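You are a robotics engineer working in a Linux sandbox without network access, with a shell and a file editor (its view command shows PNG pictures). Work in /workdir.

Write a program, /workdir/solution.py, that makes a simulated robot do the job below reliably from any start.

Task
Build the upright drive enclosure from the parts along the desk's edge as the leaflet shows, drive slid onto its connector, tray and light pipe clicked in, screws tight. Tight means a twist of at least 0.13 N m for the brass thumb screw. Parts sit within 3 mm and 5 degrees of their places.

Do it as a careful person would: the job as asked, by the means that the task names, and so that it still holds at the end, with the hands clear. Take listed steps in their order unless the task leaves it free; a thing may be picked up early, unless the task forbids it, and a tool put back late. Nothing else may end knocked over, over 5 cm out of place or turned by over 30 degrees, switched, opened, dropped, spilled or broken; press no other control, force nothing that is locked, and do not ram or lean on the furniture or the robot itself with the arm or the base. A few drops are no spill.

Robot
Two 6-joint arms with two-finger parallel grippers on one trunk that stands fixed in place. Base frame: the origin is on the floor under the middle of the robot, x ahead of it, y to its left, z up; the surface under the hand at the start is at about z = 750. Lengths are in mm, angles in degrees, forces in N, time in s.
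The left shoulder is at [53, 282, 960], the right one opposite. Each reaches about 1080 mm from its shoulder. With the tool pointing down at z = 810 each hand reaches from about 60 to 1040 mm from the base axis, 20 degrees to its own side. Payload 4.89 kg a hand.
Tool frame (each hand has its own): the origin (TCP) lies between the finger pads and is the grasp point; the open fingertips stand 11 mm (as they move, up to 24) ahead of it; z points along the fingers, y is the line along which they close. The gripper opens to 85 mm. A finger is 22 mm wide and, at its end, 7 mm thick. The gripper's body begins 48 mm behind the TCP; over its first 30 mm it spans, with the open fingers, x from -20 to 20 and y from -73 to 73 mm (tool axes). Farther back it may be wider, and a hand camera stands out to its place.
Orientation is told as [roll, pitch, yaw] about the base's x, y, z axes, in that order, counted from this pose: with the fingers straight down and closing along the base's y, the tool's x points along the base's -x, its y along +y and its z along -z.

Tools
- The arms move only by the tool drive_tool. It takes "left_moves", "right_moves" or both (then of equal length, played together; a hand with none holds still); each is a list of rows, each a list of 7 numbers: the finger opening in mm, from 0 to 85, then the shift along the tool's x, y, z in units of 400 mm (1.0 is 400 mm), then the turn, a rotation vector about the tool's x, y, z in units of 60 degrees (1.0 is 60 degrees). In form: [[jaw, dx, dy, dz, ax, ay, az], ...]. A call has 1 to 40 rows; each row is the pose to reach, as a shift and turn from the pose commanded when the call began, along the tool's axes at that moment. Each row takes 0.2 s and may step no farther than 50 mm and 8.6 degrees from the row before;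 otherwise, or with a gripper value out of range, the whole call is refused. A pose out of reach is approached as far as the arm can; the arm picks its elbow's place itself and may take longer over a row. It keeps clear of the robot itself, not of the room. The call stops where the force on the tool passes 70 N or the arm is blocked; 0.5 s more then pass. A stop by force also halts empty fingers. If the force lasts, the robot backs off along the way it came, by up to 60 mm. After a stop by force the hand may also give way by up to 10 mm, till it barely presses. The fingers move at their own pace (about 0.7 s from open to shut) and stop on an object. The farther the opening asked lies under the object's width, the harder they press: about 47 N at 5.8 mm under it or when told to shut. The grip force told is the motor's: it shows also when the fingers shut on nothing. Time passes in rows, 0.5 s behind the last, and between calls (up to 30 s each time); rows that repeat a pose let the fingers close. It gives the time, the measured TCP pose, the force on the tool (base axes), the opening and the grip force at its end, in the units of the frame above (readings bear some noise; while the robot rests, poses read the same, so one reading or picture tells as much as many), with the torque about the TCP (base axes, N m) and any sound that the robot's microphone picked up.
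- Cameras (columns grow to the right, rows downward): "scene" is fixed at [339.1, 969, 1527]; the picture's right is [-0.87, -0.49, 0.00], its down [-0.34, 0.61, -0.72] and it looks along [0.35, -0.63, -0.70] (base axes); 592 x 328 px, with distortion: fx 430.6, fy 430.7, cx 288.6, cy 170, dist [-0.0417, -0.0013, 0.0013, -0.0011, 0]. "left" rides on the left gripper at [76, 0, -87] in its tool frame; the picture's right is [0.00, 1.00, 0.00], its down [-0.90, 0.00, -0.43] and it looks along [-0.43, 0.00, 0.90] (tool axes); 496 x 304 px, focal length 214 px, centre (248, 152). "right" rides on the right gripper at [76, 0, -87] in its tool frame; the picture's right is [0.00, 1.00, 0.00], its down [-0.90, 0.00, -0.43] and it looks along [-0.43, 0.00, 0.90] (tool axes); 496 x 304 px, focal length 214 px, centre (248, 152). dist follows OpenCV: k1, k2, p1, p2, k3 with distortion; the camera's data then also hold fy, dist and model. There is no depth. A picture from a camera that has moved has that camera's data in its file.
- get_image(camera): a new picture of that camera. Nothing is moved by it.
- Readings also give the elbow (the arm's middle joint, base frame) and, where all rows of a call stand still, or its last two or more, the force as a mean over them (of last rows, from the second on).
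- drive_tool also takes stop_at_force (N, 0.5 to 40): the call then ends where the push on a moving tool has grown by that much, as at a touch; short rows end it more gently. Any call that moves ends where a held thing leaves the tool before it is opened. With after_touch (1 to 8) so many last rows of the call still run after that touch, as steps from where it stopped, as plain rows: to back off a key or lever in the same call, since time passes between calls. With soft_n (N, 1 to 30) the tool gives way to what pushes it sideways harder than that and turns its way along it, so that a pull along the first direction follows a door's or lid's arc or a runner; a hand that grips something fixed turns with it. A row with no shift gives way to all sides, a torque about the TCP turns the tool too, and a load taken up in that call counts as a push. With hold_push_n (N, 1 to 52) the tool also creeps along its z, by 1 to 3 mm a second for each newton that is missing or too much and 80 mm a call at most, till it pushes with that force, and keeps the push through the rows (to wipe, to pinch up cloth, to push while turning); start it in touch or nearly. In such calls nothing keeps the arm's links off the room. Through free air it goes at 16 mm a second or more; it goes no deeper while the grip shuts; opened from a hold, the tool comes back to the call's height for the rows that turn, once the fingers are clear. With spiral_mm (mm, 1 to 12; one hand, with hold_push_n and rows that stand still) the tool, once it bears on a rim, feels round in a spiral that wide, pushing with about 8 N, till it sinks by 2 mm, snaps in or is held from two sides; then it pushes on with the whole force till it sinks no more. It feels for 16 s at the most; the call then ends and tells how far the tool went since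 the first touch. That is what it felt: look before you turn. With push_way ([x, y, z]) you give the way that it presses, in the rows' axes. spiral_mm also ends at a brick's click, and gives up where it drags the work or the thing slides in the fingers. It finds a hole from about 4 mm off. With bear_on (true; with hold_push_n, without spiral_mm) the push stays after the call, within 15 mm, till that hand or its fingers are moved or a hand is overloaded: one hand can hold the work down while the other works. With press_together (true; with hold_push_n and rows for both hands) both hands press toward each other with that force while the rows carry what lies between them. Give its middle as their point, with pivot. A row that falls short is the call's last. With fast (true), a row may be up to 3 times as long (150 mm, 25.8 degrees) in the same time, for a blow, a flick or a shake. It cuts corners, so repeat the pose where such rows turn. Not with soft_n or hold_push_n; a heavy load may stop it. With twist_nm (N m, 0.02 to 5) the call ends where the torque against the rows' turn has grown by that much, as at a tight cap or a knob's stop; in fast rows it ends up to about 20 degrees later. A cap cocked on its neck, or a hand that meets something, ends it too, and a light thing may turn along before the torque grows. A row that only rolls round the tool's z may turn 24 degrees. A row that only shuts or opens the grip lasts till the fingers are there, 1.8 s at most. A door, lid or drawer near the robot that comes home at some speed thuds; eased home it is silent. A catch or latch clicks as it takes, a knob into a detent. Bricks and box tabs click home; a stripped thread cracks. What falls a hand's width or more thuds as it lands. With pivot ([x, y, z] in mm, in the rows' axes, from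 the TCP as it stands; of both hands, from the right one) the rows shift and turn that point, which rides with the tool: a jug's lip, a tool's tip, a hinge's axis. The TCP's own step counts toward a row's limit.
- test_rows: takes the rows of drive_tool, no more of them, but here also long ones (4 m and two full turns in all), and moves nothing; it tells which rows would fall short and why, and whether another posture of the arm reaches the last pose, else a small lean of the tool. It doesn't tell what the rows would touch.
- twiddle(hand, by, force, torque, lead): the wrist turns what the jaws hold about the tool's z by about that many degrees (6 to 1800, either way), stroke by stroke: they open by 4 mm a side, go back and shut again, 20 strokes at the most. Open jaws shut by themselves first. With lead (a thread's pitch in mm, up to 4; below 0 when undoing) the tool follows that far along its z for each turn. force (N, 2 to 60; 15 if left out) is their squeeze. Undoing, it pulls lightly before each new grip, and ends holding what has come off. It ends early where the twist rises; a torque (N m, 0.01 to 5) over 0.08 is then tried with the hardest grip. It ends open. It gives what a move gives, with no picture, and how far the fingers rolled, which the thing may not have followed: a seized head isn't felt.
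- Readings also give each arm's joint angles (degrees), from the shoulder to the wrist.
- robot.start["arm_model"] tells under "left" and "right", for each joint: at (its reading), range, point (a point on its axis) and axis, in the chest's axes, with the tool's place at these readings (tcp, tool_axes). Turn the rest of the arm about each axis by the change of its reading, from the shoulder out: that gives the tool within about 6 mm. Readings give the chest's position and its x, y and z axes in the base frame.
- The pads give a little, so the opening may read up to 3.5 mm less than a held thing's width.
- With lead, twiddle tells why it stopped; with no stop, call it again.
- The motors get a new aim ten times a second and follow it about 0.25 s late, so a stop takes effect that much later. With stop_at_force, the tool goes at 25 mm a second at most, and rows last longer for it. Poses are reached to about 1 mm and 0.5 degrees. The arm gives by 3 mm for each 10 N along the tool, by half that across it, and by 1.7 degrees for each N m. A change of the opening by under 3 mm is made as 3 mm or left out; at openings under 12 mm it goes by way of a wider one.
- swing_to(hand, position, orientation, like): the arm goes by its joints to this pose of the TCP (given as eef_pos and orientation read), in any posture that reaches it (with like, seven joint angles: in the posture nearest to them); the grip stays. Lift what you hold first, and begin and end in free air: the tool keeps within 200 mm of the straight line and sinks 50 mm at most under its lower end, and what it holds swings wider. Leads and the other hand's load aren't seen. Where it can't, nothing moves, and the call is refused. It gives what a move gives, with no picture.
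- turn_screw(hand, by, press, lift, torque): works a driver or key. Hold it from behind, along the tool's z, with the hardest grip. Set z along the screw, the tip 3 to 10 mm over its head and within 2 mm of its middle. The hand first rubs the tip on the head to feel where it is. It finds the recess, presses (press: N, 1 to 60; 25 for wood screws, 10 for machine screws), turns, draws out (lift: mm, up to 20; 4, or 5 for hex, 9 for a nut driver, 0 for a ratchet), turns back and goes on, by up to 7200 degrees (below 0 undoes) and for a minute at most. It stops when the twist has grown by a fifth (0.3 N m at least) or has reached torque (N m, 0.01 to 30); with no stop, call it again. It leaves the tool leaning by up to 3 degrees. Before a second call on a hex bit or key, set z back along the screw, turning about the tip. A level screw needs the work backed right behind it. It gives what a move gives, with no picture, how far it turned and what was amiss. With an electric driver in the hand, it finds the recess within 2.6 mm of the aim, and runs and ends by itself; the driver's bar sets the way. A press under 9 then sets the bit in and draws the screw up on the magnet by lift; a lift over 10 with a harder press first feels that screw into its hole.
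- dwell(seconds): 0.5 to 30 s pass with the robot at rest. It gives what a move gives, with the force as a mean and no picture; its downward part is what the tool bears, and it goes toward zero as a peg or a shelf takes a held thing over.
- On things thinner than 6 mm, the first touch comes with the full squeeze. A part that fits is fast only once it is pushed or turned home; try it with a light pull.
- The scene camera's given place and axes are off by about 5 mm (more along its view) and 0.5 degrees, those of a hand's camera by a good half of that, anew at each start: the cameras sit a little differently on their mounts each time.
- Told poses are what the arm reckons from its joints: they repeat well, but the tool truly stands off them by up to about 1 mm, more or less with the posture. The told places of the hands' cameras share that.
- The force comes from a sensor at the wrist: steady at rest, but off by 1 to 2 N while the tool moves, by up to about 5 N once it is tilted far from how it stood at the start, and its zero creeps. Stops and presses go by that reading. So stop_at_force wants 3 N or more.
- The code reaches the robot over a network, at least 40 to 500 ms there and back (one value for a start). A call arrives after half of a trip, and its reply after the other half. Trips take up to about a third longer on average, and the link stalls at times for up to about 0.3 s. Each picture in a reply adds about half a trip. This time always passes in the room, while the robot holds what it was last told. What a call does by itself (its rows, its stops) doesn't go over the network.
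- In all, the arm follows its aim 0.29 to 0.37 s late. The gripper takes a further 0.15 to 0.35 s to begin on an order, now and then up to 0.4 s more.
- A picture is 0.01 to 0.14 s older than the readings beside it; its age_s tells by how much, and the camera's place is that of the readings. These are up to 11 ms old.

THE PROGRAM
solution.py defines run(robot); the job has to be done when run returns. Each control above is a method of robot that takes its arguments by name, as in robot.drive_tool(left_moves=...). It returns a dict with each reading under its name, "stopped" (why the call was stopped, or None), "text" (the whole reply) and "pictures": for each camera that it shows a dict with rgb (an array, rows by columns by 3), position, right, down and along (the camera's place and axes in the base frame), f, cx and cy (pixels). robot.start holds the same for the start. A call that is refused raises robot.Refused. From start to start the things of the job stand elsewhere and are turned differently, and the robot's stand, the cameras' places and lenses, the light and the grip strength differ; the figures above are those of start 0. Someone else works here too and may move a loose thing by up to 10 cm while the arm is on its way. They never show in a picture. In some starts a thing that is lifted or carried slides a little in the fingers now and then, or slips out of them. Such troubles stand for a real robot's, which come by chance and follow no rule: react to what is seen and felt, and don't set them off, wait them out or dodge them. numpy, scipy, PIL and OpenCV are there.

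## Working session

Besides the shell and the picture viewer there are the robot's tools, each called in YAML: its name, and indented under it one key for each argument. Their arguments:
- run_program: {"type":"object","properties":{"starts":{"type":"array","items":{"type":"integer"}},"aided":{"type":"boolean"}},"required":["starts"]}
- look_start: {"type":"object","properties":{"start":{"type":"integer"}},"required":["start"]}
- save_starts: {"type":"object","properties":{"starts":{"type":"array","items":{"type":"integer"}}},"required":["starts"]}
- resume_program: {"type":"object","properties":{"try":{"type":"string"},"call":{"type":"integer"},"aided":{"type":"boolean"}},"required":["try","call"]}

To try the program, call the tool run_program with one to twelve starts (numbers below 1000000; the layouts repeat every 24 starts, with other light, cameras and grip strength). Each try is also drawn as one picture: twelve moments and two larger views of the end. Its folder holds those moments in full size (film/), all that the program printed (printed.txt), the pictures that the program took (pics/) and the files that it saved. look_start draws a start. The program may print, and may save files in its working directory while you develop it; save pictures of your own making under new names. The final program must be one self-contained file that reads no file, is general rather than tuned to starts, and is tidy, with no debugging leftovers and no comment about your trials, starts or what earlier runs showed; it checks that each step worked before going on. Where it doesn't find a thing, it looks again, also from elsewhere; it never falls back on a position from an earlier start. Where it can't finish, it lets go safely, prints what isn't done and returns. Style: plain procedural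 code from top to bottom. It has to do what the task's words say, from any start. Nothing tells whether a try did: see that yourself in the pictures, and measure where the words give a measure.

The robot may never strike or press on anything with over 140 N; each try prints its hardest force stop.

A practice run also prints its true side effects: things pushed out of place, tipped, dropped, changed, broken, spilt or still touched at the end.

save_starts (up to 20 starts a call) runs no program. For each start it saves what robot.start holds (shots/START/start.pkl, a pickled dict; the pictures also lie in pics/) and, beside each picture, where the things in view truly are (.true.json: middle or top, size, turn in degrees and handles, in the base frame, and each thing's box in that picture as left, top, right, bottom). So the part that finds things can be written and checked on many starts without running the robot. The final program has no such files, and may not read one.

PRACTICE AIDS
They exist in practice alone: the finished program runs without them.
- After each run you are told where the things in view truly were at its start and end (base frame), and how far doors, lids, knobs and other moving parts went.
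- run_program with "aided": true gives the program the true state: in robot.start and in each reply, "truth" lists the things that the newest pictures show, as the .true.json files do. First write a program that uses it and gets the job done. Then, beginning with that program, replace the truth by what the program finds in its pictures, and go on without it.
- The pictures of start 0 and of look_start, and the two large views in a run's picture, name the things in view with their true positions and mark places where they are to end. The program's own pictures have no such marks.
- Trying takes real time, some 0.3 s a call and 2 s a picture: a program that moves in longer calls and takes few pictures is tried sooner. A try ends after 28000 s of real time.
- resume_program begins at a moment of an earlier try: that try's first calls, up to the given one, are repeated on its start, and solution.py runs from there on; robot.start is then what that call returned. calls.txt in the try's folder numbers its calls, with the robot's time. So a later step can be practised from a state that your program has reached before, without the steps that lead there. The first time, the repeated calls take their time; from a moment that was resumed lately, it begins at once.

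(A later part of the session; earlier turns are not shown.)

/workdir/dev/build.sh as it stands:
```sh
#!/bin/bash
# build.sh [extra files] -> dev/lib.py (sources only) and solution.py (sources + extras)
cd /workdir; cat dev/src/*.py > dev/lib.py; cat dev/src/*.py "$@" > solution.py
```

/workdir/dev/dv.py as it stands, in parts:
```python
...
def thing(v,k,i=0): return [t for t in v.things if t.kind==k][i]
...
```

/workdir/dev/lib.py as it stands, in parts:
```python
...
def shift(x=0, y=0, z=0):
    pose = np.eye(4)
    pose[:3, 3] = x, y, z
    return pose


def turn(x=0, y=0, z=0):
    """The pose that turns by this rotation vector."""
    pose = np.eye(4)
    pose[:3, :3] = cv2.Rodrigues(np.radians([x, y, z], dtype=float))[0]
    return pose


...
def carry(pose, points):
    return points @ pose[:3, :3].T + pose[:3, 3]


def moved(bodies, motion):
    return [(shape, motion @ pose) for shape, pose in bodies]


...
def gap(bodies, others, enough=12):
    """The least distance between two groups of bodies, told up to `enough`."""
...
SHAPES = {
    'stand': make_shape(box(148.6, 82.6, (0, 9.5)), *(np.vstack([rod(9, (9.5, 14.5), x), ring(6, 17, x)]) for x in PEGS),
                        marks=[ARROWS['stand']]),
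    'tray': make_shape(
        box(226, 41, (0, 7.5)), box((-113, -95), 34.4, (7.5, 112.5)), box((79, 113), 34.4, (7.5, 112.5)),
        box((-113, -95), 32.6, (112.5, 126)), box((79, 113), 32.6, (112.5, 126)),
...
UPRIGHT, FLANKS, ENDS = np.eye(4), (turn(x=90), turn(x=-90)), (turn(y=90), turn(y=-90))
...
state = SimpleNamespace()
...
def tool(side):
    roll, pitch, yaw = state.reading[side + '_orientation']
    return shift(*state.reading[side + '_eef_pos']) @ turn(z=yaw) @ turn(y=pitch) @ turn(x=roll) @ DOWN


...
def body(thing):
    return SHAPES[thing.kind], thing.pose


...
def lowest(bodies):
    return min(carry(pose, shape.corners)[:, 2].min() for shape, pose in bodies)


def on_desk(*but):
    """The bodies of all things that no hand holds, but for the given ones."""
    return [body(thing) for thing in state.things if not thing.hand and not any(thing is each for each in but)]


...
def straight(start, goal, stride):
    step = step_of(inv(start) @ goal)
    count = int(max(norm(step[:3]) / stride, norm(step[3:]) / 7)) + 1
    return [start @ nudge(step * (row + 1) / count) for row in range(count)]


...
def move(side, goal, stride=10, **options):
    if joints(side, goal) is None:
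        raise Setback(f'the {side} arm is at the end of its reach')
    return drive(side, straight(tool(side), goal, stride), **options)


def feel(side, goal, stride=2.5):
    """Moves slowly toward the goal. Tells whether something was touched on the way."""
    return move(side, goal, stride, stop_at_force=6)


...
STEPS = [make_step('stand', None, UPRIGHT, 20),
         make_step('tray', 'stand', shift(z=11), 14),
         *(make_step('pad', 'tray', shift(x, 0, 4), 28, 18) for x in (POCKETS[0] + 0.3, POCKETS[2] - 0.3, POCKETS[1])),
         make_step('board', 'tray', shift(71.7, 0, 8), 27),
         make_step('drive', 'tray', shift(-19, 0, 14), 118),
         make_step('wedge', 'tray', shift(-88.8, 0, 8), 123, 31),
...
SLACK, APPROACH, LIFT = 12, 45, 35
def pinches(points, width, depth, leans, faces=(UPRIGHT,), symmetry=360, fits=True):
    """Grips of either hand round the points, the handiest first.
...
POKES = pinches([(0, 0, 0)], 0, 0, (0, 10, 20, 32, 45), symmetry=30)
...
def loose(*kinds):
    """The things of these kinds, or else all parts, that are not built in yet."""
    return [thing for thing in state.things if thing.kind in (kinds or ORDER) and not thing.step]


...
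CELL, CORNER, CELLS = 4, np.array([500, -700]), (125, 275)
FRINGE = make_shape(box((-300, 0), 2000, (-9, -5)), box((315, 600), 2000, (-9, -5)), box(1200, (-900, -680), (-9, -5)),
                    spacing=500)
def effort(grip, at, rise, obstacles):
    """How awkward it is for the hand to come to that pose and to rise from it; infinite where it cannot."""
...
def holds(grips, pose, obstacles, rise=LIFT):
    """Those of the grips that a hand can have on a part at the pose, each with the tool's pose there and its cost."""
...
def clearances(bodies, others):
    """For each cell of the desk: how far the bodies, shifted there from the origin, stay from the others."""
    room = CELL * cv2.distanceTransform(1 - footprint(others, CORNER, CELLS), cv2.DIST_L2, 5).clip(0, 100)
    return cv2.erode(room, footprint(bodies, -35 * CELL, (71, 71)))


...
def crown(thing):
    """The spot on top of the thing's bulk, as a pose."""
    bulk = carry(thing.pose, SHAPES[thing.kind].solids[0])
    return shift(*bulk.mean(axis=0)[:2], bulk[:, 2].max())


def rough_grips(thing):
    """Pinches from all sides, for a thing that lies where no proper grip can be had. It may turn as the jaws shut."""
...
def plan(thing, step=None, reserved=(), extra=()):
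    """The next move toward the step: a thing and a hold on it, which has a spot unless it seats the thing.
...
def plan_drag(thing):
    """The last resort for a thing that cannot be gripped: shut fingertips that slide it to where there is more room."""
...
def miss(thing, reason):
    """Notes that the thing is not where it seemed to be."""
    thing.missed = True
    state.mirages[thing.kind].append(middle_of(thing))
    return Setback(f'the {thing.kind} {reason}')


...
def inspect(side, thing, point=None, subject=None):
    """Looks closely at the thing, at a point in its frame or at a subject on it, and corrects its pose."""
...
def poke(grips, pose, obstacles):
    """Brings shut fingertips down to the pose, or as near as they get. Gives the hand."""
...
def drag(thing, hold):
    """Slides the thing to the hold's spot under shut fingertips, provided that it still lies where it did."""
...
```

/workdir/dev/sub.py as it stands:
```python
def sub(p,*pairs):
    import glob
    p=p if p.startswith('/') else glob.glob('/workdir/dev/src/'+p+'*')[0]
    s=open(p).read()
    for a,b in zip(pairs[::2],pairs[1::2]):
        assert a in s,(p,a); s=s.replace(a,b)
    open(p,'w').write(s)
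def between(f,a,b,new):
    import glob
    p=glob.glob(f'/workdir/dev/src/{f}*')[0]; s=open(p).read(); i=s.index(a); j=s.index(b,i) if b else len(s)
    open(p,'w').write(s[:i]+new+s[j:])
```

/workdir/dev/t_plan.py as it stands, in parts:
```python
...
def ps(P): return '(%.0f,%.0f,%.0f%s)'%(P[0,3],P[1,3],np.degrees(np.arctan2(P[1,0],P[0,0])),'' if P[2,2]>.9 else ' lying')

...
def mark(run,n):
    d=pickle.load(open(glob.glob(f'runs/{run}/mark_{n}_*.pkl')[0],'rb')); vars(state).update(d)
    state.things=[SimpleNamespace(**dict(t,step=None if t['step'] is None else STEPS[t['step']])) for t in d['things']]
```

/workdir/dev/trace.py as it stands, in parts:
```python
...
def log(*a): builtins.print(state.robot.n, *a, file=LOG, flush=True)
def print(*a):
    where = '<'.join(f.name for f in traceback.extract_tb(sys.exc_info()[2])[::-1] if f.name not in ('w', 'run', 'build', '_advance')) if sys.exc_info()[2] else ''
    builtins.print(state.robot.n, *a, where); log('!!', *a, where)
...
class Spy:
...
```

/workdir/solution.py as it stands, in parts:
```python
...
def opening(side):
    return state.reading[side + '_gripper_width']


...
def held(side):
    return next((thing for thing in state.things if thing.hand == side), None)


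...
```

```bash
cd /workdir && cat > /tmp/e.py <<'E'
from sub import sub, between
between('60','def plan_drag','def any_plan','''def plan_sweep(thing):
    """The last resort for a thing that cannot be gripped: shut fingertips that push it to where there is more room."""
    obstacles, middle, options = on_desk(thing), crown(thing)[:2, 3], []
    outline = carry(thing.pose, SHAPES[thing.kind].points)[:, :2] - middle
    room = clearances(moved([body(thing)], shift(*-middle)), [*obstacles, (FRINGE, shift(state.front))])
    tightest = gap([body(thing)], obstacles, 2) - 2
    for heading, length in itertools.product(range(0, 360, 10), (35, 70, 105, 140)):
        way, aside = turn(z=heading)[:2, :2].T
        path = straight(UPRIGHT, shift(*length * way), 10)
        spacious = room[tuple(((middle + length * way - CORNER) // CELL).astype(int).clip(0, np.subtract(CELLS, 1)))]
        if spacious > 10 and all(gap(moved([body(thing)], each), obstacles) > tightest for each in path):
            spacious += gap(moved([body(thing)], path[-1] @ shift(z=60)), obstacles, 130)
            rear = middle + way * ((outline[abs(outline @ aside) < 14] @ way).min() - 15)
            options.append(SimpleNamespace(path=path, rear=rear, cost=length / 20 - spacious))
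    for height, option in itertools.product((3, 6), sorted(options, key=cost_of)):
        for hold in sorted(holds(POKES, shift(*option.rear, lowest([body(thing)]) + height), on_desk()), key=cost_of):
            if all(effort(hold, each @ hold.at, LIFT, obstacles) < np.inf for each in option.path):
                hold.pose, hold.symmetry = inv(crown(thing)) @ hold.at, 360
                hold.spot, hold.cost = option.path[-1] @ thing.pose, 400
                return thing, hold
    thing.doubted = True
    raise miss(thing, 'offers no hold')


''')
sub('60',"plan_drag(thing)","plan_sweep(thing)","DRAGS = POKES + pinches([(-7, 0, -1)], 0, 0, (20, 32, 45), symmetry=30)\n","","np.array([0, -1, 1]) * max(7,","np.array([0, -0.5, 0.5, -1, 1]) * max(7,","2 * bool(x)","abs(x) ** 0.5")
between('80','def drag(','def unseat','''def sweep(thing, hold):
    """Pushes the thing to the hold's spot with shut fingertips, provided that it still lies where it did."""
    before, way = crown(thing), hold.spot @ inv(thing.pose)
    inspect(hold.side, thing)
    if norm(crown(thing) - before) < 4:
        side = poke([hold], before, on_desk(thing))
        start = tool(side)
        feel(side, way @ start, 4)
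        thing.pose = shift(*(tool(side) - start)[:2, 3]) @ thing.pose
        move(side, shift(z=LIFT) @ tool(side))
        inspect(side, thing)


''')
sub('80',"drag(thing, hold)","sweep(thing, hold)")
E
dev/py /tmp/e.py; cat > /tmp/a.py <<'E'
from t_plan import *
for run,n,k in ('040_start35',916,'pipe'),('041_start35',941,'pipe'),('041_start35',966,'pipe'),('040_start36',358,'pad'),('039_start24',600,'screw'):
    mark(run,n); state.spare=6; t=loose(k)[-1]; step=STEPS[state.finished]
    for name,f in ('rough',lambda:plan(t,step,extra=rough_grips(t))),('sweep',lambda:plan_sweep(t)):
        t0=time.time()
        try: r=f()
        except Setback: r=None
        print(run,name,r and (r[0].kind,r[1].side,round(r[1].width),r[1].at[:3,3],r[1].at[:3,2],r[1].at[:3,1],ps(r[1].spot)),'%.0fs'%(time.time()-t0))
E
dev/py /tmp/a.py
```

```text
040_start35 rough None 15s
040_start35 sweep None 4s
041_start35 rough None 15s
041_start35 sweep ('pipe', 'left', 0, array([783.23,  96.63, 777.86]), array([-0.35, -0.61, -0.71]), array([-0.87,  0.5 ,  0.  ]), '(781,223,113 lying)') 1s
041_start35 rough None 16s
041_start35 sweep ('pipe', 'left', 0, array([779.93,  89.22, 781.76]), array([-0.3 , -0.17, -0.94]), array([ 0.5 , -0.87,  0.  ]), '(784,225,69 lying)') 5s
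040_start36 rough ('pad', 'right', 18, array([ 793.04, -224.07,  787.14]), array([ 0.47,  0.18, -0.87]), array([-0.36,  0.93,  0.  ]), '(804,-215,-90 lying)') 8s
040_start36 sweep None 35s
039_start24 rough ('screw', 'left', 20, array([849.64, 131.19, 783.11]), array([ 0.02,  0.12, -0.99]), array([0.79, 0.6 , 0.09]), '(848,136,120 lying)') 8s
039_start24 sweep ('screw', 'right', 0, array([ 722.01, -145.29,  778.87]), array([-0.3 ,  0.17, -0.94]), array([-0.5 , -0.87,  0.  ]), '(709,-204,171 lying)') 1s
```

```bash
cd /workdir && cat > /tmp/e.py <<'E'
from sub import sub, between
sub('60',"for height, option in itertools.product((3, 6), sorted(options, key=cost_of)):","""heights = np.arange(lowest([body(thing)]) + 3, crown(thing)[2, 3] - 2.5, 3)[:3]
    for height, option in itertools.product(heights, sorted(options, key=cost_of)[:40]):""","shift(*option.rear, lowest([body(thing)]) + height)","shift(*option.rear, height)")
E
dev/py /tmp/e.py; sed -i "s/,('041_start35',941.*'screw'):/,:/; s/('rough',lambda:plan(t,step,extra=rough_grips(t))),//; s/plan_sweep(t)):/plan_sweep(t)),:/" /tmp/a.py; dev/py /tmp/a.py
cat > dev/stress.py <<'E'


# ---- dev stress test: imitates slips by opening the jaws on the way
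RATE = dict(stand=.15, tray=.3, pad=.2, board=.5, drive=.3, wedge=.5, rail=.35, sleeve=.25, screw=.35, pipe=.5)
_getattr = Spy.__getattr__
SLIP = SimpleNamespace(thing=None, left=None, rng=None)
def _stress(s, k):
    f = _getattr(s, k)
    def g(**kw):
        if vars(s).get('t', 0) > 4500: builtins.print('time cap'); raise SystemExit
        if k != 'drive_tool': return f(**kw)
        SLIP.rng = SLIP.rng or np.random.default_rng(int(abs(s.start['left_eef_pos'][0] * s.start['right_eef_pos'][1])))
        h = 'left' if 'left_moves' in kw else 'right'; t = held(h); rows = kw[h + '_moves']
        if not t: SLIP.thing = None; return f(**kw)
        if t is not SLIP.thing:
            SLIP.thing = t; n = vars(t).setdefault('slips', 0) + state.setbacks.count(state.finished)
            SLIP.left = int(4 + SLIP.rng.gamma(2, 10)) if SLIP.rng.random() < RATE.get(t.kind, 0) * (n == 0) else 10 ** 6
        if SLIP.left >= len(rows) or 'hold_push_n' in kw: SLIP.left -= len(rows); return f(**kw)
        cut = max(1, SLIP.left); SLIP.left = 10 ** 6; w = min(85, opening(h) + 9); log('FORCED DROP', t.kind)
        rows = (rows + rows[-1:] * 4)[:min(40, cut + 4)]
        f(**{**kw, h + '_moves': rows[:cut] + [[w, *r[1:]] for r in rows[cut:]]})
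        r = dict(f(**{h + '_moves': [[0.0] * 7] * 3}))
        if r[h + '_gripper_width'] < 1: r['stopped'] = 'the held thing left the tool'
        else: r['stopped'] = 'forced drop failed'
        return r
    return g
Spy.__getattr__ = _stress
E
rm -f dev/stop; dev/build.sh dev/trace.py dev/stress.py; python3 -c "import ast;ast.parse(open('solution.py').read())"; rm -rf dev/src044; cp -r dev/src dev/src044
```

```text
040_start35 sweep ('pipe', 'left', 0, array([777.46,  89.96, 785.35]), array([-0.46, -0.26, -0.85]), array([ 0.5 , -0.87,  0.  ]), '(776,223,105 lying)') 5s
```

```bash
cd /workdir && sed -i 's/> 4500/> 4300/' dev/stress.py && dev/build.sh dev/trace.py dev/stress.py
```

```text
(no output)
```

run_program:
  starts: [49,51,53,54,56,57,63,64,65,66,68,70]
  aided: true

```text
start 49: the program ran to its end; ended at 2186 s after 697 calls; force stops 0; side effects: none; picture: runs/044_start49/film.png
truly, at the start (base frame, mm): enclosure stand middle [911.0, -6.0, 758.0], turned -18.0 degrees; damper pad middle [902.0, -177.0, 755.0], turned 46.0 degrees; damper pad middle [706.0, 49.0, 755.0], turned 38.0 degrees; bridge board middle [756.0, -322.0, 802.0], turned 0.0 degrees; locking wedge middle [755.0, -276.0, 806.0], turned -90.0 degrees; drive rail middle [760.0, 7.0, 763.0], turned -90.0 degrees; upright sleeve middle [881.0, 201.0, 810.0], turned -92.0 degrees; upright tray middle [898.0, -373.0, 769.0], turned -109.0 degrees; archive drive middle [788.0, 188.0, 805.0], turned 7.0 degrees; brass thumb screw middle [696.0, -127.0, 761.0], turned 37.0 degrees; brass thumb screw middle [711.0, -72.0, 761.0], turned 80.0 degrees; light pipe middle [774.0, -374.0, 756.0], turned -95.0 degrees; enclosure parts holder middle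 [755.0, -231.0, 760.0], turned -90.0 degrees; archive drive holder middle [788.0, 188.0, 761.0], turned -83.0 degrees; rail holder middle [761.0, 7.0, 755.0], turned -90.0 degrees
truly, at the end (base frame, mm): enclosure stand middle [830.0, -94.0, 758.0], turned -90.0 degrees; damper pad middle [830.0, -32.0, 769.0], turned 90.0 degrees; bridge board middle [756.0, -322.0, 802.0], turned 0.0 degrees; locking wedge middle [755.0, -276.0, 806.0], turned -90.0 degrees; drive rail middle [760.0, 7.0, 763.0], turned -90.0 degrees; upright sleeve middle [881.0, -401.0, 810.0], turned -90.0 degrees; upright tray middle [830.0, -94.0, 823.0], turned -90.0 degrees; archive drive middle [788.0, 188.0, 805.0], turned 7.0 degrees; brass thumb screw middle [696.0, -127.0, 761.0], turned 37.0 degrees; brass thumb screw middle [711.0, -72.0, 761.0], turned 80.0 degrees; light pipe middle [774.0, -374.0, 756.0], turned -95.0 degrees
truly, parts that move: screw box lid turns from 0 (shut) to 150 (open) degrees: -0 at the start, -0 to -0 on the way, -0 at the end
75 Setback: something has slipped from the right hand. drive<travel<put_down<advance<advance<<genexpr>
185 Setback: something has slipped from the right hand. drive<move<settle<line_up<fit_in<advance<advance<<genexpr>
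348 Setback: something has slipped from the right hand. drive<travel<fit_in<advance<advance<<genexpr>
394 Setback: the pad offers no hold. plan_sweep<any_plan<next_move<advance<advance<<genexpr>
432 Setback: the pad offers no hold. plan_sweep<any_plan<next_move<advance<advance<<genexpr>
556 Setback: the pad offers no hold. plan_sweep<any_plan<next_move<advance<advance<<genexpr>
599 Setback: the pad offers no hold. plan_sweep<any_plan<next_move<advance<advance<<genexpr>
653 Setback: the pad is not where it was. track<track<inspect<pick_up<advance<advance<<genexpr>
695 Setback: the pad offers no hold. plan_sweep<any_plan<next_move<advance<advance<<genexpr>
697 Not fitted: pad, board, drive, wedge, rail, sleeve, screw, screw, pipe.

start 51: the program ran to its end; ended at 3801 s after 1166 calls; force stops 0; side effects: none; picture: runs/044_start51/film.png
truly, at the start (base frame, mm): enclosure stand middle [911.0, 119.0, 758.0], turned 6.0 degrees; damper pad middle [940.0, 210.0, 755.0], turned 56.0 degrees; damper pad middle [940.0, 2.0, 755.0], turned 158.0 degrees; damper pad middle [888.0, -45.0, 755.0], turned 150.0 degrees; bridge board middle [754.0, -236.0, 802.0], turned -1.0 degrees; locking wedge middle [755.0, -190.0, 806.0], turned -92.0 degrees; drive rail middle [728.0, 143.0, 756.0], turned 87.0 degrees; upright sleeve middle [884.0, 331.0, 810.0], turned -90.0 degrees; upright tray middle [906.0, -262.0, 769.0], turned -97.0 degrees; archive drive middle [780.0, 318.0, 805.0], turned -4.0 degrees; brass thumb screw middle [777.0, 0.0, 761.0], turned -92.0 degrees; brass thumb screw middle [716.0, 8.0, 761.0], turned -155.0 degrees; light pipe middle [929.0, -103.0, 756.0], turned -85.0 degrees; enclosure parts holder middle [757.0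, -145.0, 760.0], turned -92.0 degrees; archive drive holder middle [780.0, 318.0, 761.0], turned -94.0 degrees; enclosure leaflet middle [829.0, 717.0, 883.0], turned -80.0 degrees
truly, at the end (base frame, mm): enclosure stand middle [841.0, 77.0, 758.0], turned -101.0 degrees; damper pad middle [1024.0, 13.0, 758.0], turned 116.0 degrees; upright sleeve middle [841.0, 78.0, 829.0], turned -101.0 degrees; upright tray middle [841.0, 77.0, 823.0], turned -101.0 degrees; brass thumb screw middle [820.0, -25.0, 889.0], turned -93.0 degrees; brass thumb screw middle [861.0, 179.0, 889.0], turned -147.0 degrees; light pipe middle [827.0, 11.0, 887.0], turned 63.0 degrees
truly, parts that move: screw box lid turns from 0 (shut) to 150 (open) degrees: -0 at the start, -0 to -0 on the way, -0 at the end; black enclosure power switch turns from -12 (shut) to 12 (open) degrees: -12 at the start, -12 to -12 on the way, -12 at the end
158 Setback: something has slipped from the left hand. drive<travel<fit_in<advance<advance<<genexpr>
223 Setback: the pad is not in its seat. misfit<misfit<level_pad<finish<advance<advance<<genexpr>
444 Setback: something has slipped from the left hand. drive<move<pick_up<advance<advance<<genexpr>
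606 Setback: something has slipped from the left hand. drive<move<feel<sink<fit_in<advance<advance<<genexpr>
748 Setback: something has slipped from the right hand. drive<travel<put_down<advance<advance<<genexpr>
938 Setback: something has slipped from the right hand. drive<travel<put_down<advance<advance<<genexpr>
1050 Setback: something has slipped from the right hand. drive<travel<put_down<advance<advance<<genexpr>
1166 The enclosure is built.

start 53: the program ran to its end; ended at 1190 s after 330 calls; force stops 0; side effects: none; picture: runs/044_start53/film.png
truly, at the start (base frame, mm): enclosure stand middle [858.0, -96.0, 758.0], turned -92.0 degrees; damper pad middle [766.0, -205.0, 755.0], turned -143.0 degrees; damper pad middle [690.0, -139.0, 755.0], turned -62.0 degrees; damper pad middle [774.0, 52.0, 755.0], turned -131.0 degrees; bridge board middle [704.0, -421.0, 802.0], turned 5.0 degrees; locking wedge middle [700.0, -376.0, 806.0], turned -85.0 degrees; drive rail middle [754.0, -65.0, 763.0], turned -95.0 degrees; upright sleeve middle [841.0, 126.0, 810.0], turned -82.0 degrees; upright tray middle [838.0, -450.0, 769.0], turned 95.0 degrees; archive drive middle [682.0, 59.0, 805.0], turned -5.0 degrees; brass thumb screw middle [696.0, -524.0, 761.0], turned 6.0 degrees; brass thumb screw middle [796.0, -262.0, 761.0], turned 150.0 degrees; light pipe middle [734.0, -525.0, 756.0], turned 23.0 degrees; archive drive holder middle [682.0, 59.0, 761.0], turned -95.0 degrees; enclosure parts holder middle [696.0, -331.0, 760.0], turned -85.0 degrees; rail holder middle [755.0, -65.0, 755.0], turned -95.0 degrees
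truly, at the end (base frame, mm): enclosure stand middle [838.0, -131.0, 758.0], turned -70.0 degrees; damper pad middle [769.0, -202.0, 755.0], turned -137.0 degrees; damper pad middle [687.0, -62.0, 755.0], turned -59.0 degrees; damper pad middle [774.0, 52.0, 755.0], turned -131.0 degrees; bridge board middle [704.0, -421.0, 802.0], turned 5.0 degrees; locking wedge middle [700.0, -376.0, 806.0], turned -85.0 degrees; drive rail middle [754.0, -65.0, 763.0], turned -95.0 degrees; upright sleeve middle [841.0, 126.0, 810.0], turned -82.0 degrees; upright tray middle [838.0, -131.0, 823.0], turned -70.0 degrees; archive drive middle [682.0, 59.0, 805.0], turned -5.0 degrees; brass thumb screw middle [696.0, -524.0, 761.0], turned 6.0 degrees; brass thumb screw middle [796.0, -262.0, 761.0], turned 150.0 degrees; light pipe middle [734.0, -525.0, 756.0], turned 23.0 degrees; enclosure leaflet middle [772.0, 496.0, 883.0], turned -80.0 degrees; enclosure parts holder middle [696.0, -331.0, 760.0], turned -85.0 degrees
truly, parts that move: screw box lid turns from 0 (shut) to 150 (open) degrees: -0 at the start, -0 to -0 on the way, -0 at the end
162 Setback: the pad is not squarely between the jaws. grasp<pick_up<advance<advance<<genexpr>
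217 Setback: the pad is not squarely between the jaws. grasp<pick_up<advance<advance<<genexpr>
273 Setback: something has slipped from the right hand. drive<set_jaws<grasp<pick_up<advance<advance<<genexpr>
326 Setback: something has slipped from the right hand. drive<set_jaws<grasp<pick_up<advance<advance<<genexpr>
330 Not fitted: pad, pad, pad, board, drive, wedge, rail, sleeve, screw, screw, pipe.

start 54: the program ran to its end; ended at 1997 s after 669 calls; force stops 0; side effects: enc bridge on the floor; picture: runs/044_start54/film.png
truly, at the start (base frame, mm): enclosure stand middle [903.0, -45.0, 758.0], turned -77.0 degrees; damper pad middle [937.0, -334.0, 755.0], turned 149.0 degrees; damper pad middle [847.0, -346.0, 755.0], turned -145.0 degrees; bridge board middle [751.0, -361.0, 802.0], turned 0.0 degrees; locking wedge middle [751.0, -316.0, 806.0], turned -90.0 degrees; drive rail middle [887.0, -209.0, 757.0], turned -38.0 degrees; upright sleeve middle [875.0, 168.0, 810.0], turned -90.0 degrees; upright tray middle [849.0, -511.0, 769.0], turned -169.0 degrees; archive drive middle [777.0, 163.0, 805.0], turned -10.0 degrees; brass thumb screw middle [735.0, -21.0, 761.0], turned -5.0 degrees; brass thumb screw middle [806.0, -275.0, 761.0], turned 132.0 degrees; light pipe middle [728.0, -105.0, 756.0], turned -29.0 degrees; archive drive holder middle [777.0, 163.0, 761.0], turned -100.0 degrees
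truly, at the end (base frame, mm): enclosure stand middle [730.0, -36.0, 758.0], turned -99.0 degrees; damper pad middle [731.0, -26.0, 769.0], turned 81.0 degrees; damper pad middle [722.0, -76.0, 769.0], turned 81.0 degrees; damper pad middle [740.0, 25.0, 769.0], turned -9.0 degrees; bridge board middle [320.0, 33.0, 8.0], turned 171.0 degrees; locking wedge middle [751.0, -316.0, 806.0], turned -90.0 degrees; drive rail middle [887.0, -209.0, 757.0], turned -38.0 degrees; upright sleeve middle [824.0, -528.0, 810.0], turned 150.0 degrees; upright tray middle [730.0, -36.0, 823.0], turned -99.0 degrees; archive drive middle [777.0, 163.0, 805.0], turned -10.0 degrees; brass thumb screw middle [840.0, -444.0, 761.0], turned -35.0 degrees; brass thumb screw middle [806.0, -275.0, 761.0], turned 132.0 degrees; light pipe middle [715.0, 222.0, 757.0], turned 174.0 degrees
truly, parts that move: screw box lid turns from 0 (shut) to 150 (open) degrees: -0 at the start, -0 to -0 on the way, -0 at the end
72 Setback: something has slipped from the left hand. drive<travel<put_down<advance<advance<<genexpr>
338 Setback: something has slipped from the right hand. drive<move<settle<line_up<fit_in<advance<advance<<genexpr>
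426 Setback: something has slipped from the left hand. drive<travel<fit_in<advance<advance<<genexpr>
550 Setback: something has slipped from the right hand. drive<travel<fit_in<advance<advance<<genexpr>
599 Setback: the board is not where it was. track<track<inspect<pick_up<advance<advance<<genexpr>
633 Setback: the board offers no hold. plan_sweep<any_plan<next_move<advance<advance<<genexpr>
667 Setback: the board offers no hold. plan_sweep<any_plan<next_move<advance<advance<<genexpr>
669 Not fitted: board, drive, wedge, rail, sleeve, screw, screw, pipe.

start 56: the program ran to its end; ended at 1895 s after 588 calls; force stops 0; side effects: none; picture: runs/044_start56/film.png
truly, at the start (base frame, mm): enclosure stand middle [905.0, 180.0, 758.0], turned 124.0 degrees; damper pad middle [736.0, 75.0, 755.0], turned 145.0 degrees; damper pad middle [946.0, 28.0, 755.0], turned -3.0 degrees; damper pad middle [710.0, -327.0, 755.0], turned -103.0 degrees; bridge board middle [730.0, -190.0, 802.0], turned -3.0 degrees; locking wedge middle [732.0, -145.0, 806.0], turned -93.0 degrees; drive rail middle [799.0, 89.0, 763.0], turned -91.0 degrees; upright sleeve middle [947.0, 364.0, 812.0], turned -36.0 degrees; upright tray middle [856.0, -239.0, 769.0], turned -94.0 degrees; archive drive middle [739.0, 292.0, 805.0], turned -13.0 degrees; brass thumb screw middle [700.0, 169.0, 761.0], turned -38.0 degrees; brass thumb screw middle [749.0, 127.0, 761.0], turned -134.0 degrees; light pipe middle [801.0, -87.0, 756.0], turned 70.0 degrees; enclosure parts holder middle [734.0, -100.0, 760.0], turned -93.0 degrees; archive drive holder middle [739.0, 292.0, 761.0], turned -103.0 degrees; rail holder middle [800.0, 89.0, 755.0], turned -91.0 degrees
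truly, at the end (base frame, mm): enclosure stand middle [863.0, -3.0, 758.0], turned -91.0 degrees; bridge board middle [862.0, -71.0, 816.0], turned -1.0 degrees; locking wedge middle [801.0, -101.0, 795.0], turned -91.0 degrees; drive rail middle [799.0, 89.0, 763.0], turned -91.0 degrees; upright sleeve middle [947.0, 364.0, 812.0], turned -36.0 degrees; upright tray middle [863.0, -3.0, 823.0], turned -91.0 degrees; archive drive middle [863.0, 6.0, 825.0], turned -1.0 degrees; brass thumb screw middle [700.0, 169.0, 761.0], turned -38.0 degrees; brass thumb screw middle [749.0, 127.0, 761.0], turned -134.0 degrees
truly, parts that move: screw box lid turns from 0 (shut) to 150 (open) degrees: -0 at the start, -0 to -0 on the way, -0 at the end; black enclosure power switch turns from -12 (shut) to 12 (open) degrees: -12 at the start, -12 to -12 on the way, -12 at the end
424 Setback: something has slipped from the left hand. drive<travel<fit_in<advance<advance<<genexpr>
497 Setback: the wedge is not where it was. track<track<inspect<pick_up<advance<advance<<genexpr>
544 Setback: the wedge is not where it was. track<track<inspect<pick_up<advance<advance<<genexpr>
586 Setback: the wedge is not where it was. track<track<inspect<pick_up<advance<advance<<genexpr>
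588 Not fitted: wedge, rail, sleeve, screw, screw, pipe.

start 57: the program ran to its end; ended at 3535 s after 1074 calls; force stops 0; side effects: none; picture: runs/044_start57/film.png
truly, at the start (base frame, mm): enclosure stand middle [828.0, 35.0, 758.0], turned 11.0 degrees; damper pad middle [591.0, 221.0, 755.0], turned 172.0 degrees; damper pad middle [618.0, 42.0, 755.0], turned 90.0 degrees; damper pad middle [617.0, 95.0, 755.0], turned 52.0 degrees; bridge board middle [662.0, -276.0, 802.0], turned 0.0 degrees; locking wedge middle [662.0, -230.0, 806.0], turned -90.0 degrees; drive rail middle [677.0, 39.0, 763.0], turned -81.0 degrees; upright sleeve middle [837.0, 238.0, 812.0], turned 34.0 degrees; upright tray middle [784.0, -151.0, 769.0], turned 102.0 degrees; archive drive middle [670.0, 233.0, 805.0], turned -11.0 degrees; brass thumb screw middle [604.0, -116.0, 761.0], turned -22.0 degrees; brass thumb screw middle [709.0, -356.0, 761.0], turned -62.0 degrees; light pipe middle [705.0, -182.0, 756.0], turned 109.0 degrees; enclosure parts holder middle [662.0, -185.0, 760.0], turned -90.0 degrees; archive drive holder middle [670.0, 233.0, 761.0], turned -101.0 degrees; enclosure leaflet middle [752.0, 615.0, 883.0], turned -86.0 degrees
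truly, at the end (base frame, mm): enclosure stand middle [778.0, 60.0, 758.0], turned 60.0 degrees; upright sleeve middle [778.0, 60.0, 829.0], turned 60.0 degrees; upright tray middle [778.0, 60.0, 823.0], turned 60.0 degrees; brass thumb screw middle [830.0, 150.0, 889.0], turned -28.0 degrees; brass thumb screw middle [726.0, -31.0, 889.0], turned -84.0 degrees; light pipe middle [812.0, 119.0, 887.0], turned -75.0 degrees; enclosure leaflet middle [752.0, 615.0, 883.0], turned -86.0 degrees
truly, parts that move: screw box lid turns from 0 (shut) to 150 (open) degrees: -0 at the start, -0 to -0 on the way, -0 at the end; black enclosure power switch turns from -12 (shut) to 12 (open) degrees: -12 at the start, -12 to -12 on the way, -12 at the end
121 Setback: something has slipped from the right hand. drive<travel<fit_in<advance<advance<<genexpr>
483 Setback: the drive does not go onto its connector. connect<finish<advance<advance<<genexpr>
582 Setback: something has slipped from the right hand. drive<travel<fit_in<advance<advance<<genexpr>
699 Setback: the wedge does not go in. sink<fit_in<advance<advance<<genexpr>
956 Setback: something has slipped from the right hand. drive<travel<fit_in<advance<advance<<genexpr>
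1074 The enclosure is built.

start 63: the program ran to its end; ended at 1678 s after 538 calls; force stops 0; side effects: none; picture: runs/044_start63/film.png
truly, at the start (base frame, mm): enclosure stand middle [916.0, -25.0, 758.0], turned 58.0 degrees; damper pad middle [713.0, -33.0, 755.0], turned -79.0 degrees; damper pad middle [732.0, 70.0, 755.0], turned 48.0 degrees; damper pad middle [693.0, -152.0, 755.0], turned -76.0 degrees; bridge board middle [749.0, -327.0, 802.0], turned -1.0 degrees; locking wedge middle [750.0, -281.0, 806.0], turned -92.0 degrees; drive rail middle [707.0, 265.0, 757.0], turned -86.0 degrees; upright sleeve middle [858.0, 191.0, 810.0], turned -88.0 degrees; upright tray middle [844.0, -302.0, 813.0], turned 90.0 degrees; archive drive middle [780.0, 237.0, 805.0], turned 1.0 degrees; brass thumb screw middle [728.0, -422.0, 761.0], turned -13.0 degrees; brass thumb screw middle [915.0, -154.0, 761.0], turned -123.0 degrees; archive drive holder middle [780.0, 237.0, 761.0], turned -89.0 degrees; enclosure leaflet middle [837.0, 581.0, 883.0], turned -83.0 degrees; enclosure parts holder middle [752.0, -236.0, 760.0], turned -92.0 degrees; rail holder middle [802.0, -10.0, 755.0], turned -90.0 degrees
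truly, at the end (base frame, mm): enclosure stand middle [724.0, 57.0, 758.0], turned 91.0 degrees; damper pad middle [725.0, -5.0, 769.0], turned 1.0 degrees; damper pad middle [723.0, 96.0, 769.0], turned 91.0 degrees; bridge board middle [749.0, -327.0, 802.0], turned -1.0 degrees; locking wedge middle [750.0, -281.0, 806.0], turned -92.0 degrees; drive rail middle [707.0, 265.0, 757.0], turned -86.0 degrees; upright sleeve middle [858.0, 191.0, 810.0], turned -88.0 degrees; upright tray middle [724.0, 57.0, 823.0], turned 91.0 degrees; archive drive middle [780.0, 237.0, 805.0], turned 1.0 degrees; brass thumb screw middle [728.0, -422.0, 761.0], turned -13.0 degrees; brass thumb screw middle [915.0, -154.0, 761.0], turned -123.0 degrees; light pipe middle [925.0, 167.0, 756.0], turned 89.0 degrees
truly, parts that move: screw box lid turns from 0 (shut) to 150 (open) degrees: -0 at the start, -0 to -0 on the way, -0 at the end; black enclosure power switch turns from -12 (shut) to 12 (open) degrees: -12 at the start, -12 to -12 on the way, -12 at the end
168 Setback: something has slipped from the right hand. drive<travel<fit_in<advance<advance<<genexpr>
217 Setback: the pad is not where it was. track<track<inspect<pick_up<advance<advance<<genexpr>
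409 Setback: the pad offers no hold. plan_sweep<any_plan<next_move<advance<advance<<genexpr>
454 Setback: the pad is not where it was. track<track<inspect<sweep<advance<advance<<genexpr>
495 Setback: the pad offers no hold. plan_sweep<any_plan<next_move<advance<advance<<genexpr>
536 Setback: the pad offers no hold. plan_sweep<any_plan<next_move<advance<advance<<genexpr>
538 Not fitted: pad, board, drive, wedge, rail, sleeve, screw, screw, pipe.

start 64: the program ran to its end; ended at 2316 s after 723 calls; force stops 0; side effects: enc bridge on the floor; enc screw0 on the floor; picture: runs/044_start64/film.png
truly, at the start (base frame, mm): enclosure stand middle [912.0, 77.0, 758.0], turned 106.0 degrees; damper pad middle [823.0, 261.0, 755.0], turned 116.0 degrees; bridge board middle [744.0, -218.0, 802.0], turned -3.0 degrees; locking wedge middle [746.0, -172.0, 806.0], turned -93.0 degrees; drive rail middle [728.0, 143.0, 756.0], turned 26.0 degrees; upright sleeve middle [875.0, 318.0, 810.0], turned -90.0 degrees; upright tray middle [906.0, -271.0, 769.0], turned -94.0 degrees; archive drive middle [726.0, 322.0, 805.0], turned 5.0 degrees; brass thumb screw middle [683.0, -36.0, 761.0], turned -43.0 degrees; brass thumb screw middle [815.0, -25.0, 761.0], turned -76.0 degrees; light pipe middle [777.0, -271.0, 756.0], turned -129.0 degrees; enclosure parts holder middle [749.0, -127.0, 760.0], turned -93.0 degrees; archive drive holder middle [726.0, 322.0, 761.0], turned -85.0 degrees; rail holder middle [802.0, 90.0, 755.0], turned -90.0 degrees
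truly, at the end (base frame, mm): enclosure stand middle [730.0, 105.0, 758.0], turned -80.0 degrees; damper pad middle [729.0, 114.0, 769.0], turned -170.0 degrees; damper pad middle [737.0, 65.0, 769.0], turned 10.0 degrees; damper pad middle [719.0, 166.0, 769.0], turned 101.0 degrees; bridge board middle [-43.0, 304.0, 10.0], turned 176.0 degrees; locking wedge middle [747.0, -169.0, 806.0], turned -93.0 degrees; drive rail middle [876.0, 21.0, 756.0], turned -84.0 degrees; upright sleeve middle [876.0, 197.0, 810.0], turned -60.0 degrees; upright tray middle [730.0, 105.0, 823.0], turned -80.0 degrees; archive drive middle [726.0, 322.0, 805.0], turned 5.0 degrees; brass thumb screw middle [815.0, -25.0, 761.0], turned -76.0 degrees; light pipe middle [777.0, -271.0, 756.0], turned -129.0 degrees; archive drive holder middle [726.0, 322.0, 761.0], turned -85.0 degrees
truly, parts that move: screw box lid turns from 0 (shut) to 150 (open) degrees: -0 at the start, -0 to -0 on the way, -0 at the end; black enclosure power switch turns from -12 (shut) to 12 (open) degrees: -12 at the start, -12 to -12 on the way, -12 at the end
82 Setback: something has slipped from the left hand. drive<move<pick_up<advance<advance<<genexpr>
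201 Setback: something has slipped from the right hand. drive<travel<fit_in<advance<advance<<genexpr>
576 Setback: something has slipped from the right hand. drive<travel<fit_in<advance<advance<<genexpr>
632 Setback: the board is not where it was. track<track<inspect<pick_up<advance<advance<<genexpr>
679 Setback: there is no room to look at the board. viewpoints<inspect<pick_up<advance<advance<<genexpr>
721 Setback: the board offers no hold. plan_sweep<any_plan<next_move<advance<advance<<genexpr>
723 Not fitted: board, drive, wedge, rail, sleeve, screw, screw, pipe.

start 65: the program ran to its end; ended at 3149 s after 978 calls; force stops 0; side effects: none; picture: runs/044_start65/film.png
truly, at the start (base frame, mm): enclosure stand middle [930.0, -67.0, 760.0], turned -4.0 degrees; damper pad middle [715.0, -44.0, 755.0], turned 75.0 degrees; damper pad middle [688.0, -122.0, 755.0], turned -48.0 degrees; damper pad middle [852.0, -181.0, 755.0], turned 176.0 degrees; bridge board middle [741.0, -427.0, 802.0], turned 4.0 degrees; locking wedge middle [738.0, -382.0, 806.0], turned -86.0 degrees; drive rail middle [825.0, 18.0, 757.0], turned -2.0 degrees; upright sleeve middle [918.0, 147.0, 812.0], turned -161.0 degrees; upright tray middle [883.0, -390.0, 813.0], turned 58.0 degrees; archive drive middle [742.0, 135.0, 805.0], turned 9.0 degrees; brass thumb screw middle [926.0, -249.0, 761.0], turned -54.0 degrees; brass thumb screw middle [926.0, -186.0, 761.0], turned -86.0 degrees; light pipe middle [758.0, -531.0, 756.0], turned -73.0 degrees; enclosure parts holder middle [735.0, -337.0, 760.0], turned -86.0 degrees; archive drive holder middle [742.0, 135.0, 761.0], turned -81.0 degrees; rail holder middle [802.0, -110.0, 755.0], turned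 -90.0 degrees
truly, at the end (base frame, mm): enclosure stand middle [729.0, -99.0, 758.0], turned 100.0 degrees; upright sleeve middle [729.0, -100.0, 829.0], turned 100.0 degrees; upright tray middle [729.0, -99.0, 823.0], turned 100.0 degrees; brass thumb screw middle [747.0, -202.0, 889.0], turned -51.0 degrees; brass thumb screw middle [711.0, 3.0, 889.0], turned -167.0 degrees; light pipe middle [717.0, -33.0, 887.0], turned -95.0 degrees; enclosure leaflet middle [827.0, 464.0, 883.0], turned -81.0 degrees
truly, parts that move: black enclosure power switch turns from -12 (shut) to 12 (open) degrees: -12 at the start, -12 to -12 on the way, -12 at the end
195 Setback: something has slipped from the right hand. drive<travel<fit_in<advance<advance<<genexpr>
479 Setback: something has slipped from the right hand. drive<move<feel<sink<fit_in<advance<advance<<genexpr>
657 Setback: something has slipped from the right hand. drive<travel<fit_in<advance<advance<<genexpr>
778 Setback: something has slipped from the right hand. drive<travel<fit_in<advance<advance<<genexpr>
824 Setback: the pipe offers no hold. plan_sweep<any_plan<next_move<advance<advance<<genexpr>
863 Setback: the pipe offers no hold. plan_sweep<any_plan<next_move<advance<advance<<genexpr>
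978 The enclosure is built.

start 66: the program ran to its end; ended at 1462 s after 482 calls; force stops 0; side effects: enc bridge on the floor; picture: runs/044_start66/film.png
truly, at the start (base frame, mm): enclosure stand middle [833.0, 37.0, 758.0], turned -97.0 degrees; damper pad middle [694.0, -2.0, 755.0], turned -76.0 degrees; damper pad middle [642.0, 259.0, 755.0], turned 35.0 degrees; bridge board middle [707.0, -275.0, 802.0], turned 0.0 degrees; locking wedge middle [707.0, -229.0, 806.0], turned -90.0 degrees; drive rail middle [888.0, -135.0, 757.0], turned -74.0 degrees; upright sleeve middle [817.0, 269.0, 810.0], turned -86.0 degrees; upright tray middle [807.0, -230.0, 813.0], turned 81.0 degrees; archive drive middle [729.0, 217.0, 805.0], turned 3.0 degrees; brass thumb screw middle [683.0, 3.0, 771.0], turned -113.0 degrees; brass thumb screw middle [661.0, -46.0, 761.0], turned -107.0 degrees; light pipe middle [634.0, 105.0, 756.0], turned -89.0 degrees; enclosure leaflet middle [776.0, 632.0, 883.0], turned -80.0 degrees; archive drive holder middle [729.0, 217.0, 761.0], turned -87.0 degrees; enclosure parts holder middle [707.0, -184.0, 760.0], turned -90.0 degrees; rail holder middle [752.0, 40.0, 755.0], turned -90.0 degrees
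truly, at the end (base frame, mm): enclosure stand middle [815.0, 8.0, 758.0], turned -90.0 degrees; damper pad middle [815.0, -32.0, 769.0], turned 180.0 degrees; damper pad middle [815.0, 17.0, 769.0], turned -90.0 degrees; damper pad middle [815.0, 69.0, 769.0], turned 90.0 degrees; bridge board middle [798.0, 569.0, 10.0], turned -175.0 degrees; upright sleeve middle [825.0, -471.0, 810.0], turned 90.0 degrees; upright tray middle [815.0, 8.0, 823.0], turned -90.0 degrees; archive drive middle [729.0, 217.0, 805.0], turned 3.0 degrees; brass thumb screw middle [661.0, -46.0, 761.0], turned -107.0 degrees; light pipe middle [634.0, 105.0, 756.0], turned -89.0 degrees; enclosure leaflet middle [776.0, 632.0, 883.0], turned -80.0 degrees
truly, parts that move: screw box lid turns from 0 (shut) to 150 (open) degrees: -0 at the start, -0 to -0 on the way, -0 at the end
348 Setback: something has slipped from the right hand. drive<travel<fit_in<advance<advance<<genexpr>
396 Setback: the board offers no hold. plan_sweep<any_plan<next_move<advance<advance<<genexpr>
435 Setback: the board offers no hold. plan_sweep<any_plan<next_move<advance<advance<<genexpr>
480 Setback: the board offers no hold. plan_sweep<any_plan<next_move<advance<advance<<genexpr>
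482 Not fitted: board, drive, wedge, rail, sleeve, screw, screw, pipe.

start 68: the program ran to its end; ended at 3719 s after 1157 calls; force stops 0; side effects: none; picture: runs/044_start68/film.png
truly, at the start (base frame, mm): enclosure stand middle [849.0, 35.0, 758.0], turned 108.0 degrees; damper pad middle [668.0, 32.0, 755.0], turned 156.0 degrees; damper pad middle [650.0, 106.0, 755.0], turned 92.0 degrees; damper pad middle [641.0, -214.0, 755.0], turned -84.0 degrees; bridge board middle [704.0, -310.0, 802.0], turned -1.0 degrees; locking wedge middle [705.0, -264.0, 806.0], turned -91.0 degrees; drive rail middle [721.0, -15.0, 763.0], turned -94.0 degrees; upright sleeve middle [895.0, 223.0, 812.0], turned 172.0 degrees; upright tray middle [861.0, -300.0, 769.0], turned -95.0 degrees; archive drive middle [718.0, 176.0, 805.0], turned -8.0 degrees; brass thumb screw middle [658.0, -387.0, 761.0], turned -137.0 degrees; brass thumb screw middle [765.0, -125.0, 761.0], turned -127.0 degrees; light pipe middle [887.0, -147.0, 756.0], turned -16.0 degrees; enclosure leaflet middle [793.0, 559.0, 883.0], turned -85.0 degrees; archive drive holder middle [718.0, 176.0, 761.0], turned -98.0 degrees; enclosure parts holder middle [706.0, -219.0, 760.0], turned -91.0 degrees
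truly, at the end (base frame, mm): enclosure stand middle [794.0, 9.0, 758.0], turned -81.0 degrees; upright sleeve middle [794.0, 9.0, 829.0], turned -81.0 degrees; upright tray middle [794.0, 9.0, 823.0], turned -81.0 degrees; brass thumb screw middle [810.0, -94.0, 889.0], turned -167.0 degrees; brass thumb screw middle [777.0, 112.0, 889.0], turned 162.0 degrees; light pipe middle [804.0, -58.0, 887.0], turned -158.0 degrees; enclosure leaflet middle [793.0, 559.0, 883.0], turned -85.0 degrees
truly, parts that move: screw box lid turns from 0 (shut) to 150 (open) degrees: -0 at the start, -0 to -0 on the way, -0 at the end
53 Setback: something has slipped from the left hand. drive<travel<put_down<advance<advance<<genexpr>
175 Setback: something has slipped from the right hand. drive<travel<fit_in<advance<advance<<genexpr>
466 Setback: something has slipped from the right hand. drive<travel<fit_in<advance<advance<<genexpr>
638 Setback: the left arm was stopped on its way. travel<fit_in<advance<advance<<genexpr>
790 Setback: something has slipped from the right hand. drive<travel<fit_in<advance<advance<<genexpr>
1157 The enclosure is built.

start 70: the program ran to its end; ended at 1827 s after 566 calls; force stops 0; side effects: none; picture: runs/044_start70/film.png
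truly, at the start (base frame, mm): enclosure stand middle [864.0, -58.0, 758.0], turned -2.0 degrees; damper pad middle [644.0, 99.0, 755.0], turned 79.0 degrees; damper pad middle [668.0, -465.0, 755.0], turned -155.0 degrees; damper pad middle [684.0, -124.0, 755.0], turned -114.0 degrees; bridge board middle [703.0, -406.0, 802.0], turned 1.0 degrees; locking wedge middle [703.0, -361.0, 806.0], turned -90.0 degrees; drive rail middle [876.0, -163.0, 757.0], turned -17.0 degrees; upright sleeve middle [874.0, 134.0, 812.0], turned 166.0 degrees; upright tray middle [868.0, -327.0, 770.0], turned -177.0 degrees; archive drive middle [705.0, 90.0, 805.0], turned 0.0 degrees; brass thumb screw middle [887.0, -451.0, 761.0], turned 99.0 degrees; brass thumb screw middle [708.0, -26.0, 761.0], turned 145.0 degrees; light pipe middle [849.0, -526.0, 756.0], turned 153.0 degrees; enclosure parts holder middle [702.0, -316.0, 760.0], turned -90.0 degrees; archive drive holder middle [705.0, 90.0, 761.0], turned -90.0 degrees; rail holder middle [752.0, -110.0, 755.0], turned -90.0 degrees
truly, at the end (base frame, mm): enclosure stand middle [810.0, -4.0, 758.0], turned 99.0 degrees; damper pad middle [804.0, 35.0, 769.0], turned -171.0 degrees; damper pad middle [811.0, -14.0, 769.0], turned -81.0 degrees; damper pad middle [820.0, -65.0, 769.0], turned 9.0 degrees; bridge board middle [800.0, 63.0, 816.0], turned -171.0 degrees; locking wedge middle [703.0, -361.0, 806.0], turned -90.0 degrees; drive rail middle [876.0, -163.0, 757.0], turned -17.0 degrees; upright sleeve middle [920.0, 225.0, 773.0], turned 150.0 degrees; upright tray middle [810.0, -4.0, 823.0], turned 99.0 degrees; archive drive middle [752.0, 170.0, 796.0], turned -136.0 degrees; brass thumb screw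 middle [887.0, -451.0, 761.0], turned 99.0 degrees; brass thumb screw middle [708.0, -26.0, 761.0], turned 145.0 degrees; light pipe middle [849.0, -526.0, 756.0], turned 153.0 degrees; enclosure leaflet middle [786.0, 470.0, 883.0], turned -83.0 degrees; enclosure parts holder middle [702.0, -316.0, 760.0], turned -90.0 degrees
truly, parts that move: screw box lid turns from 0 (shut) to 150 (open) degrees: -0 at the start, -0 to -0 on the way, -0 at the end
102 Setback: something has slipped from the right hand. drive<travel<fit_in<advance<advance<<genexpr>
421 Setback: something has slipped from the right hand. drive<travel<fit_in<advance<advance<<genexpr>
482 Setback: the drive is not where it was. track<track<inspect<pick_up<advance<advance<<genexpr>
523 Setback: the drive offers no hold. plan_sweep<any_plan<next_move<advance<advance<<genexpr>
564 Setback: the drive offers no hold. plan_sweep<any_plan<next_move<advance<advance<<genexpr>
566 Not fitted: drive, wedge, rail, sleeve, screw, screw, pipe.
```

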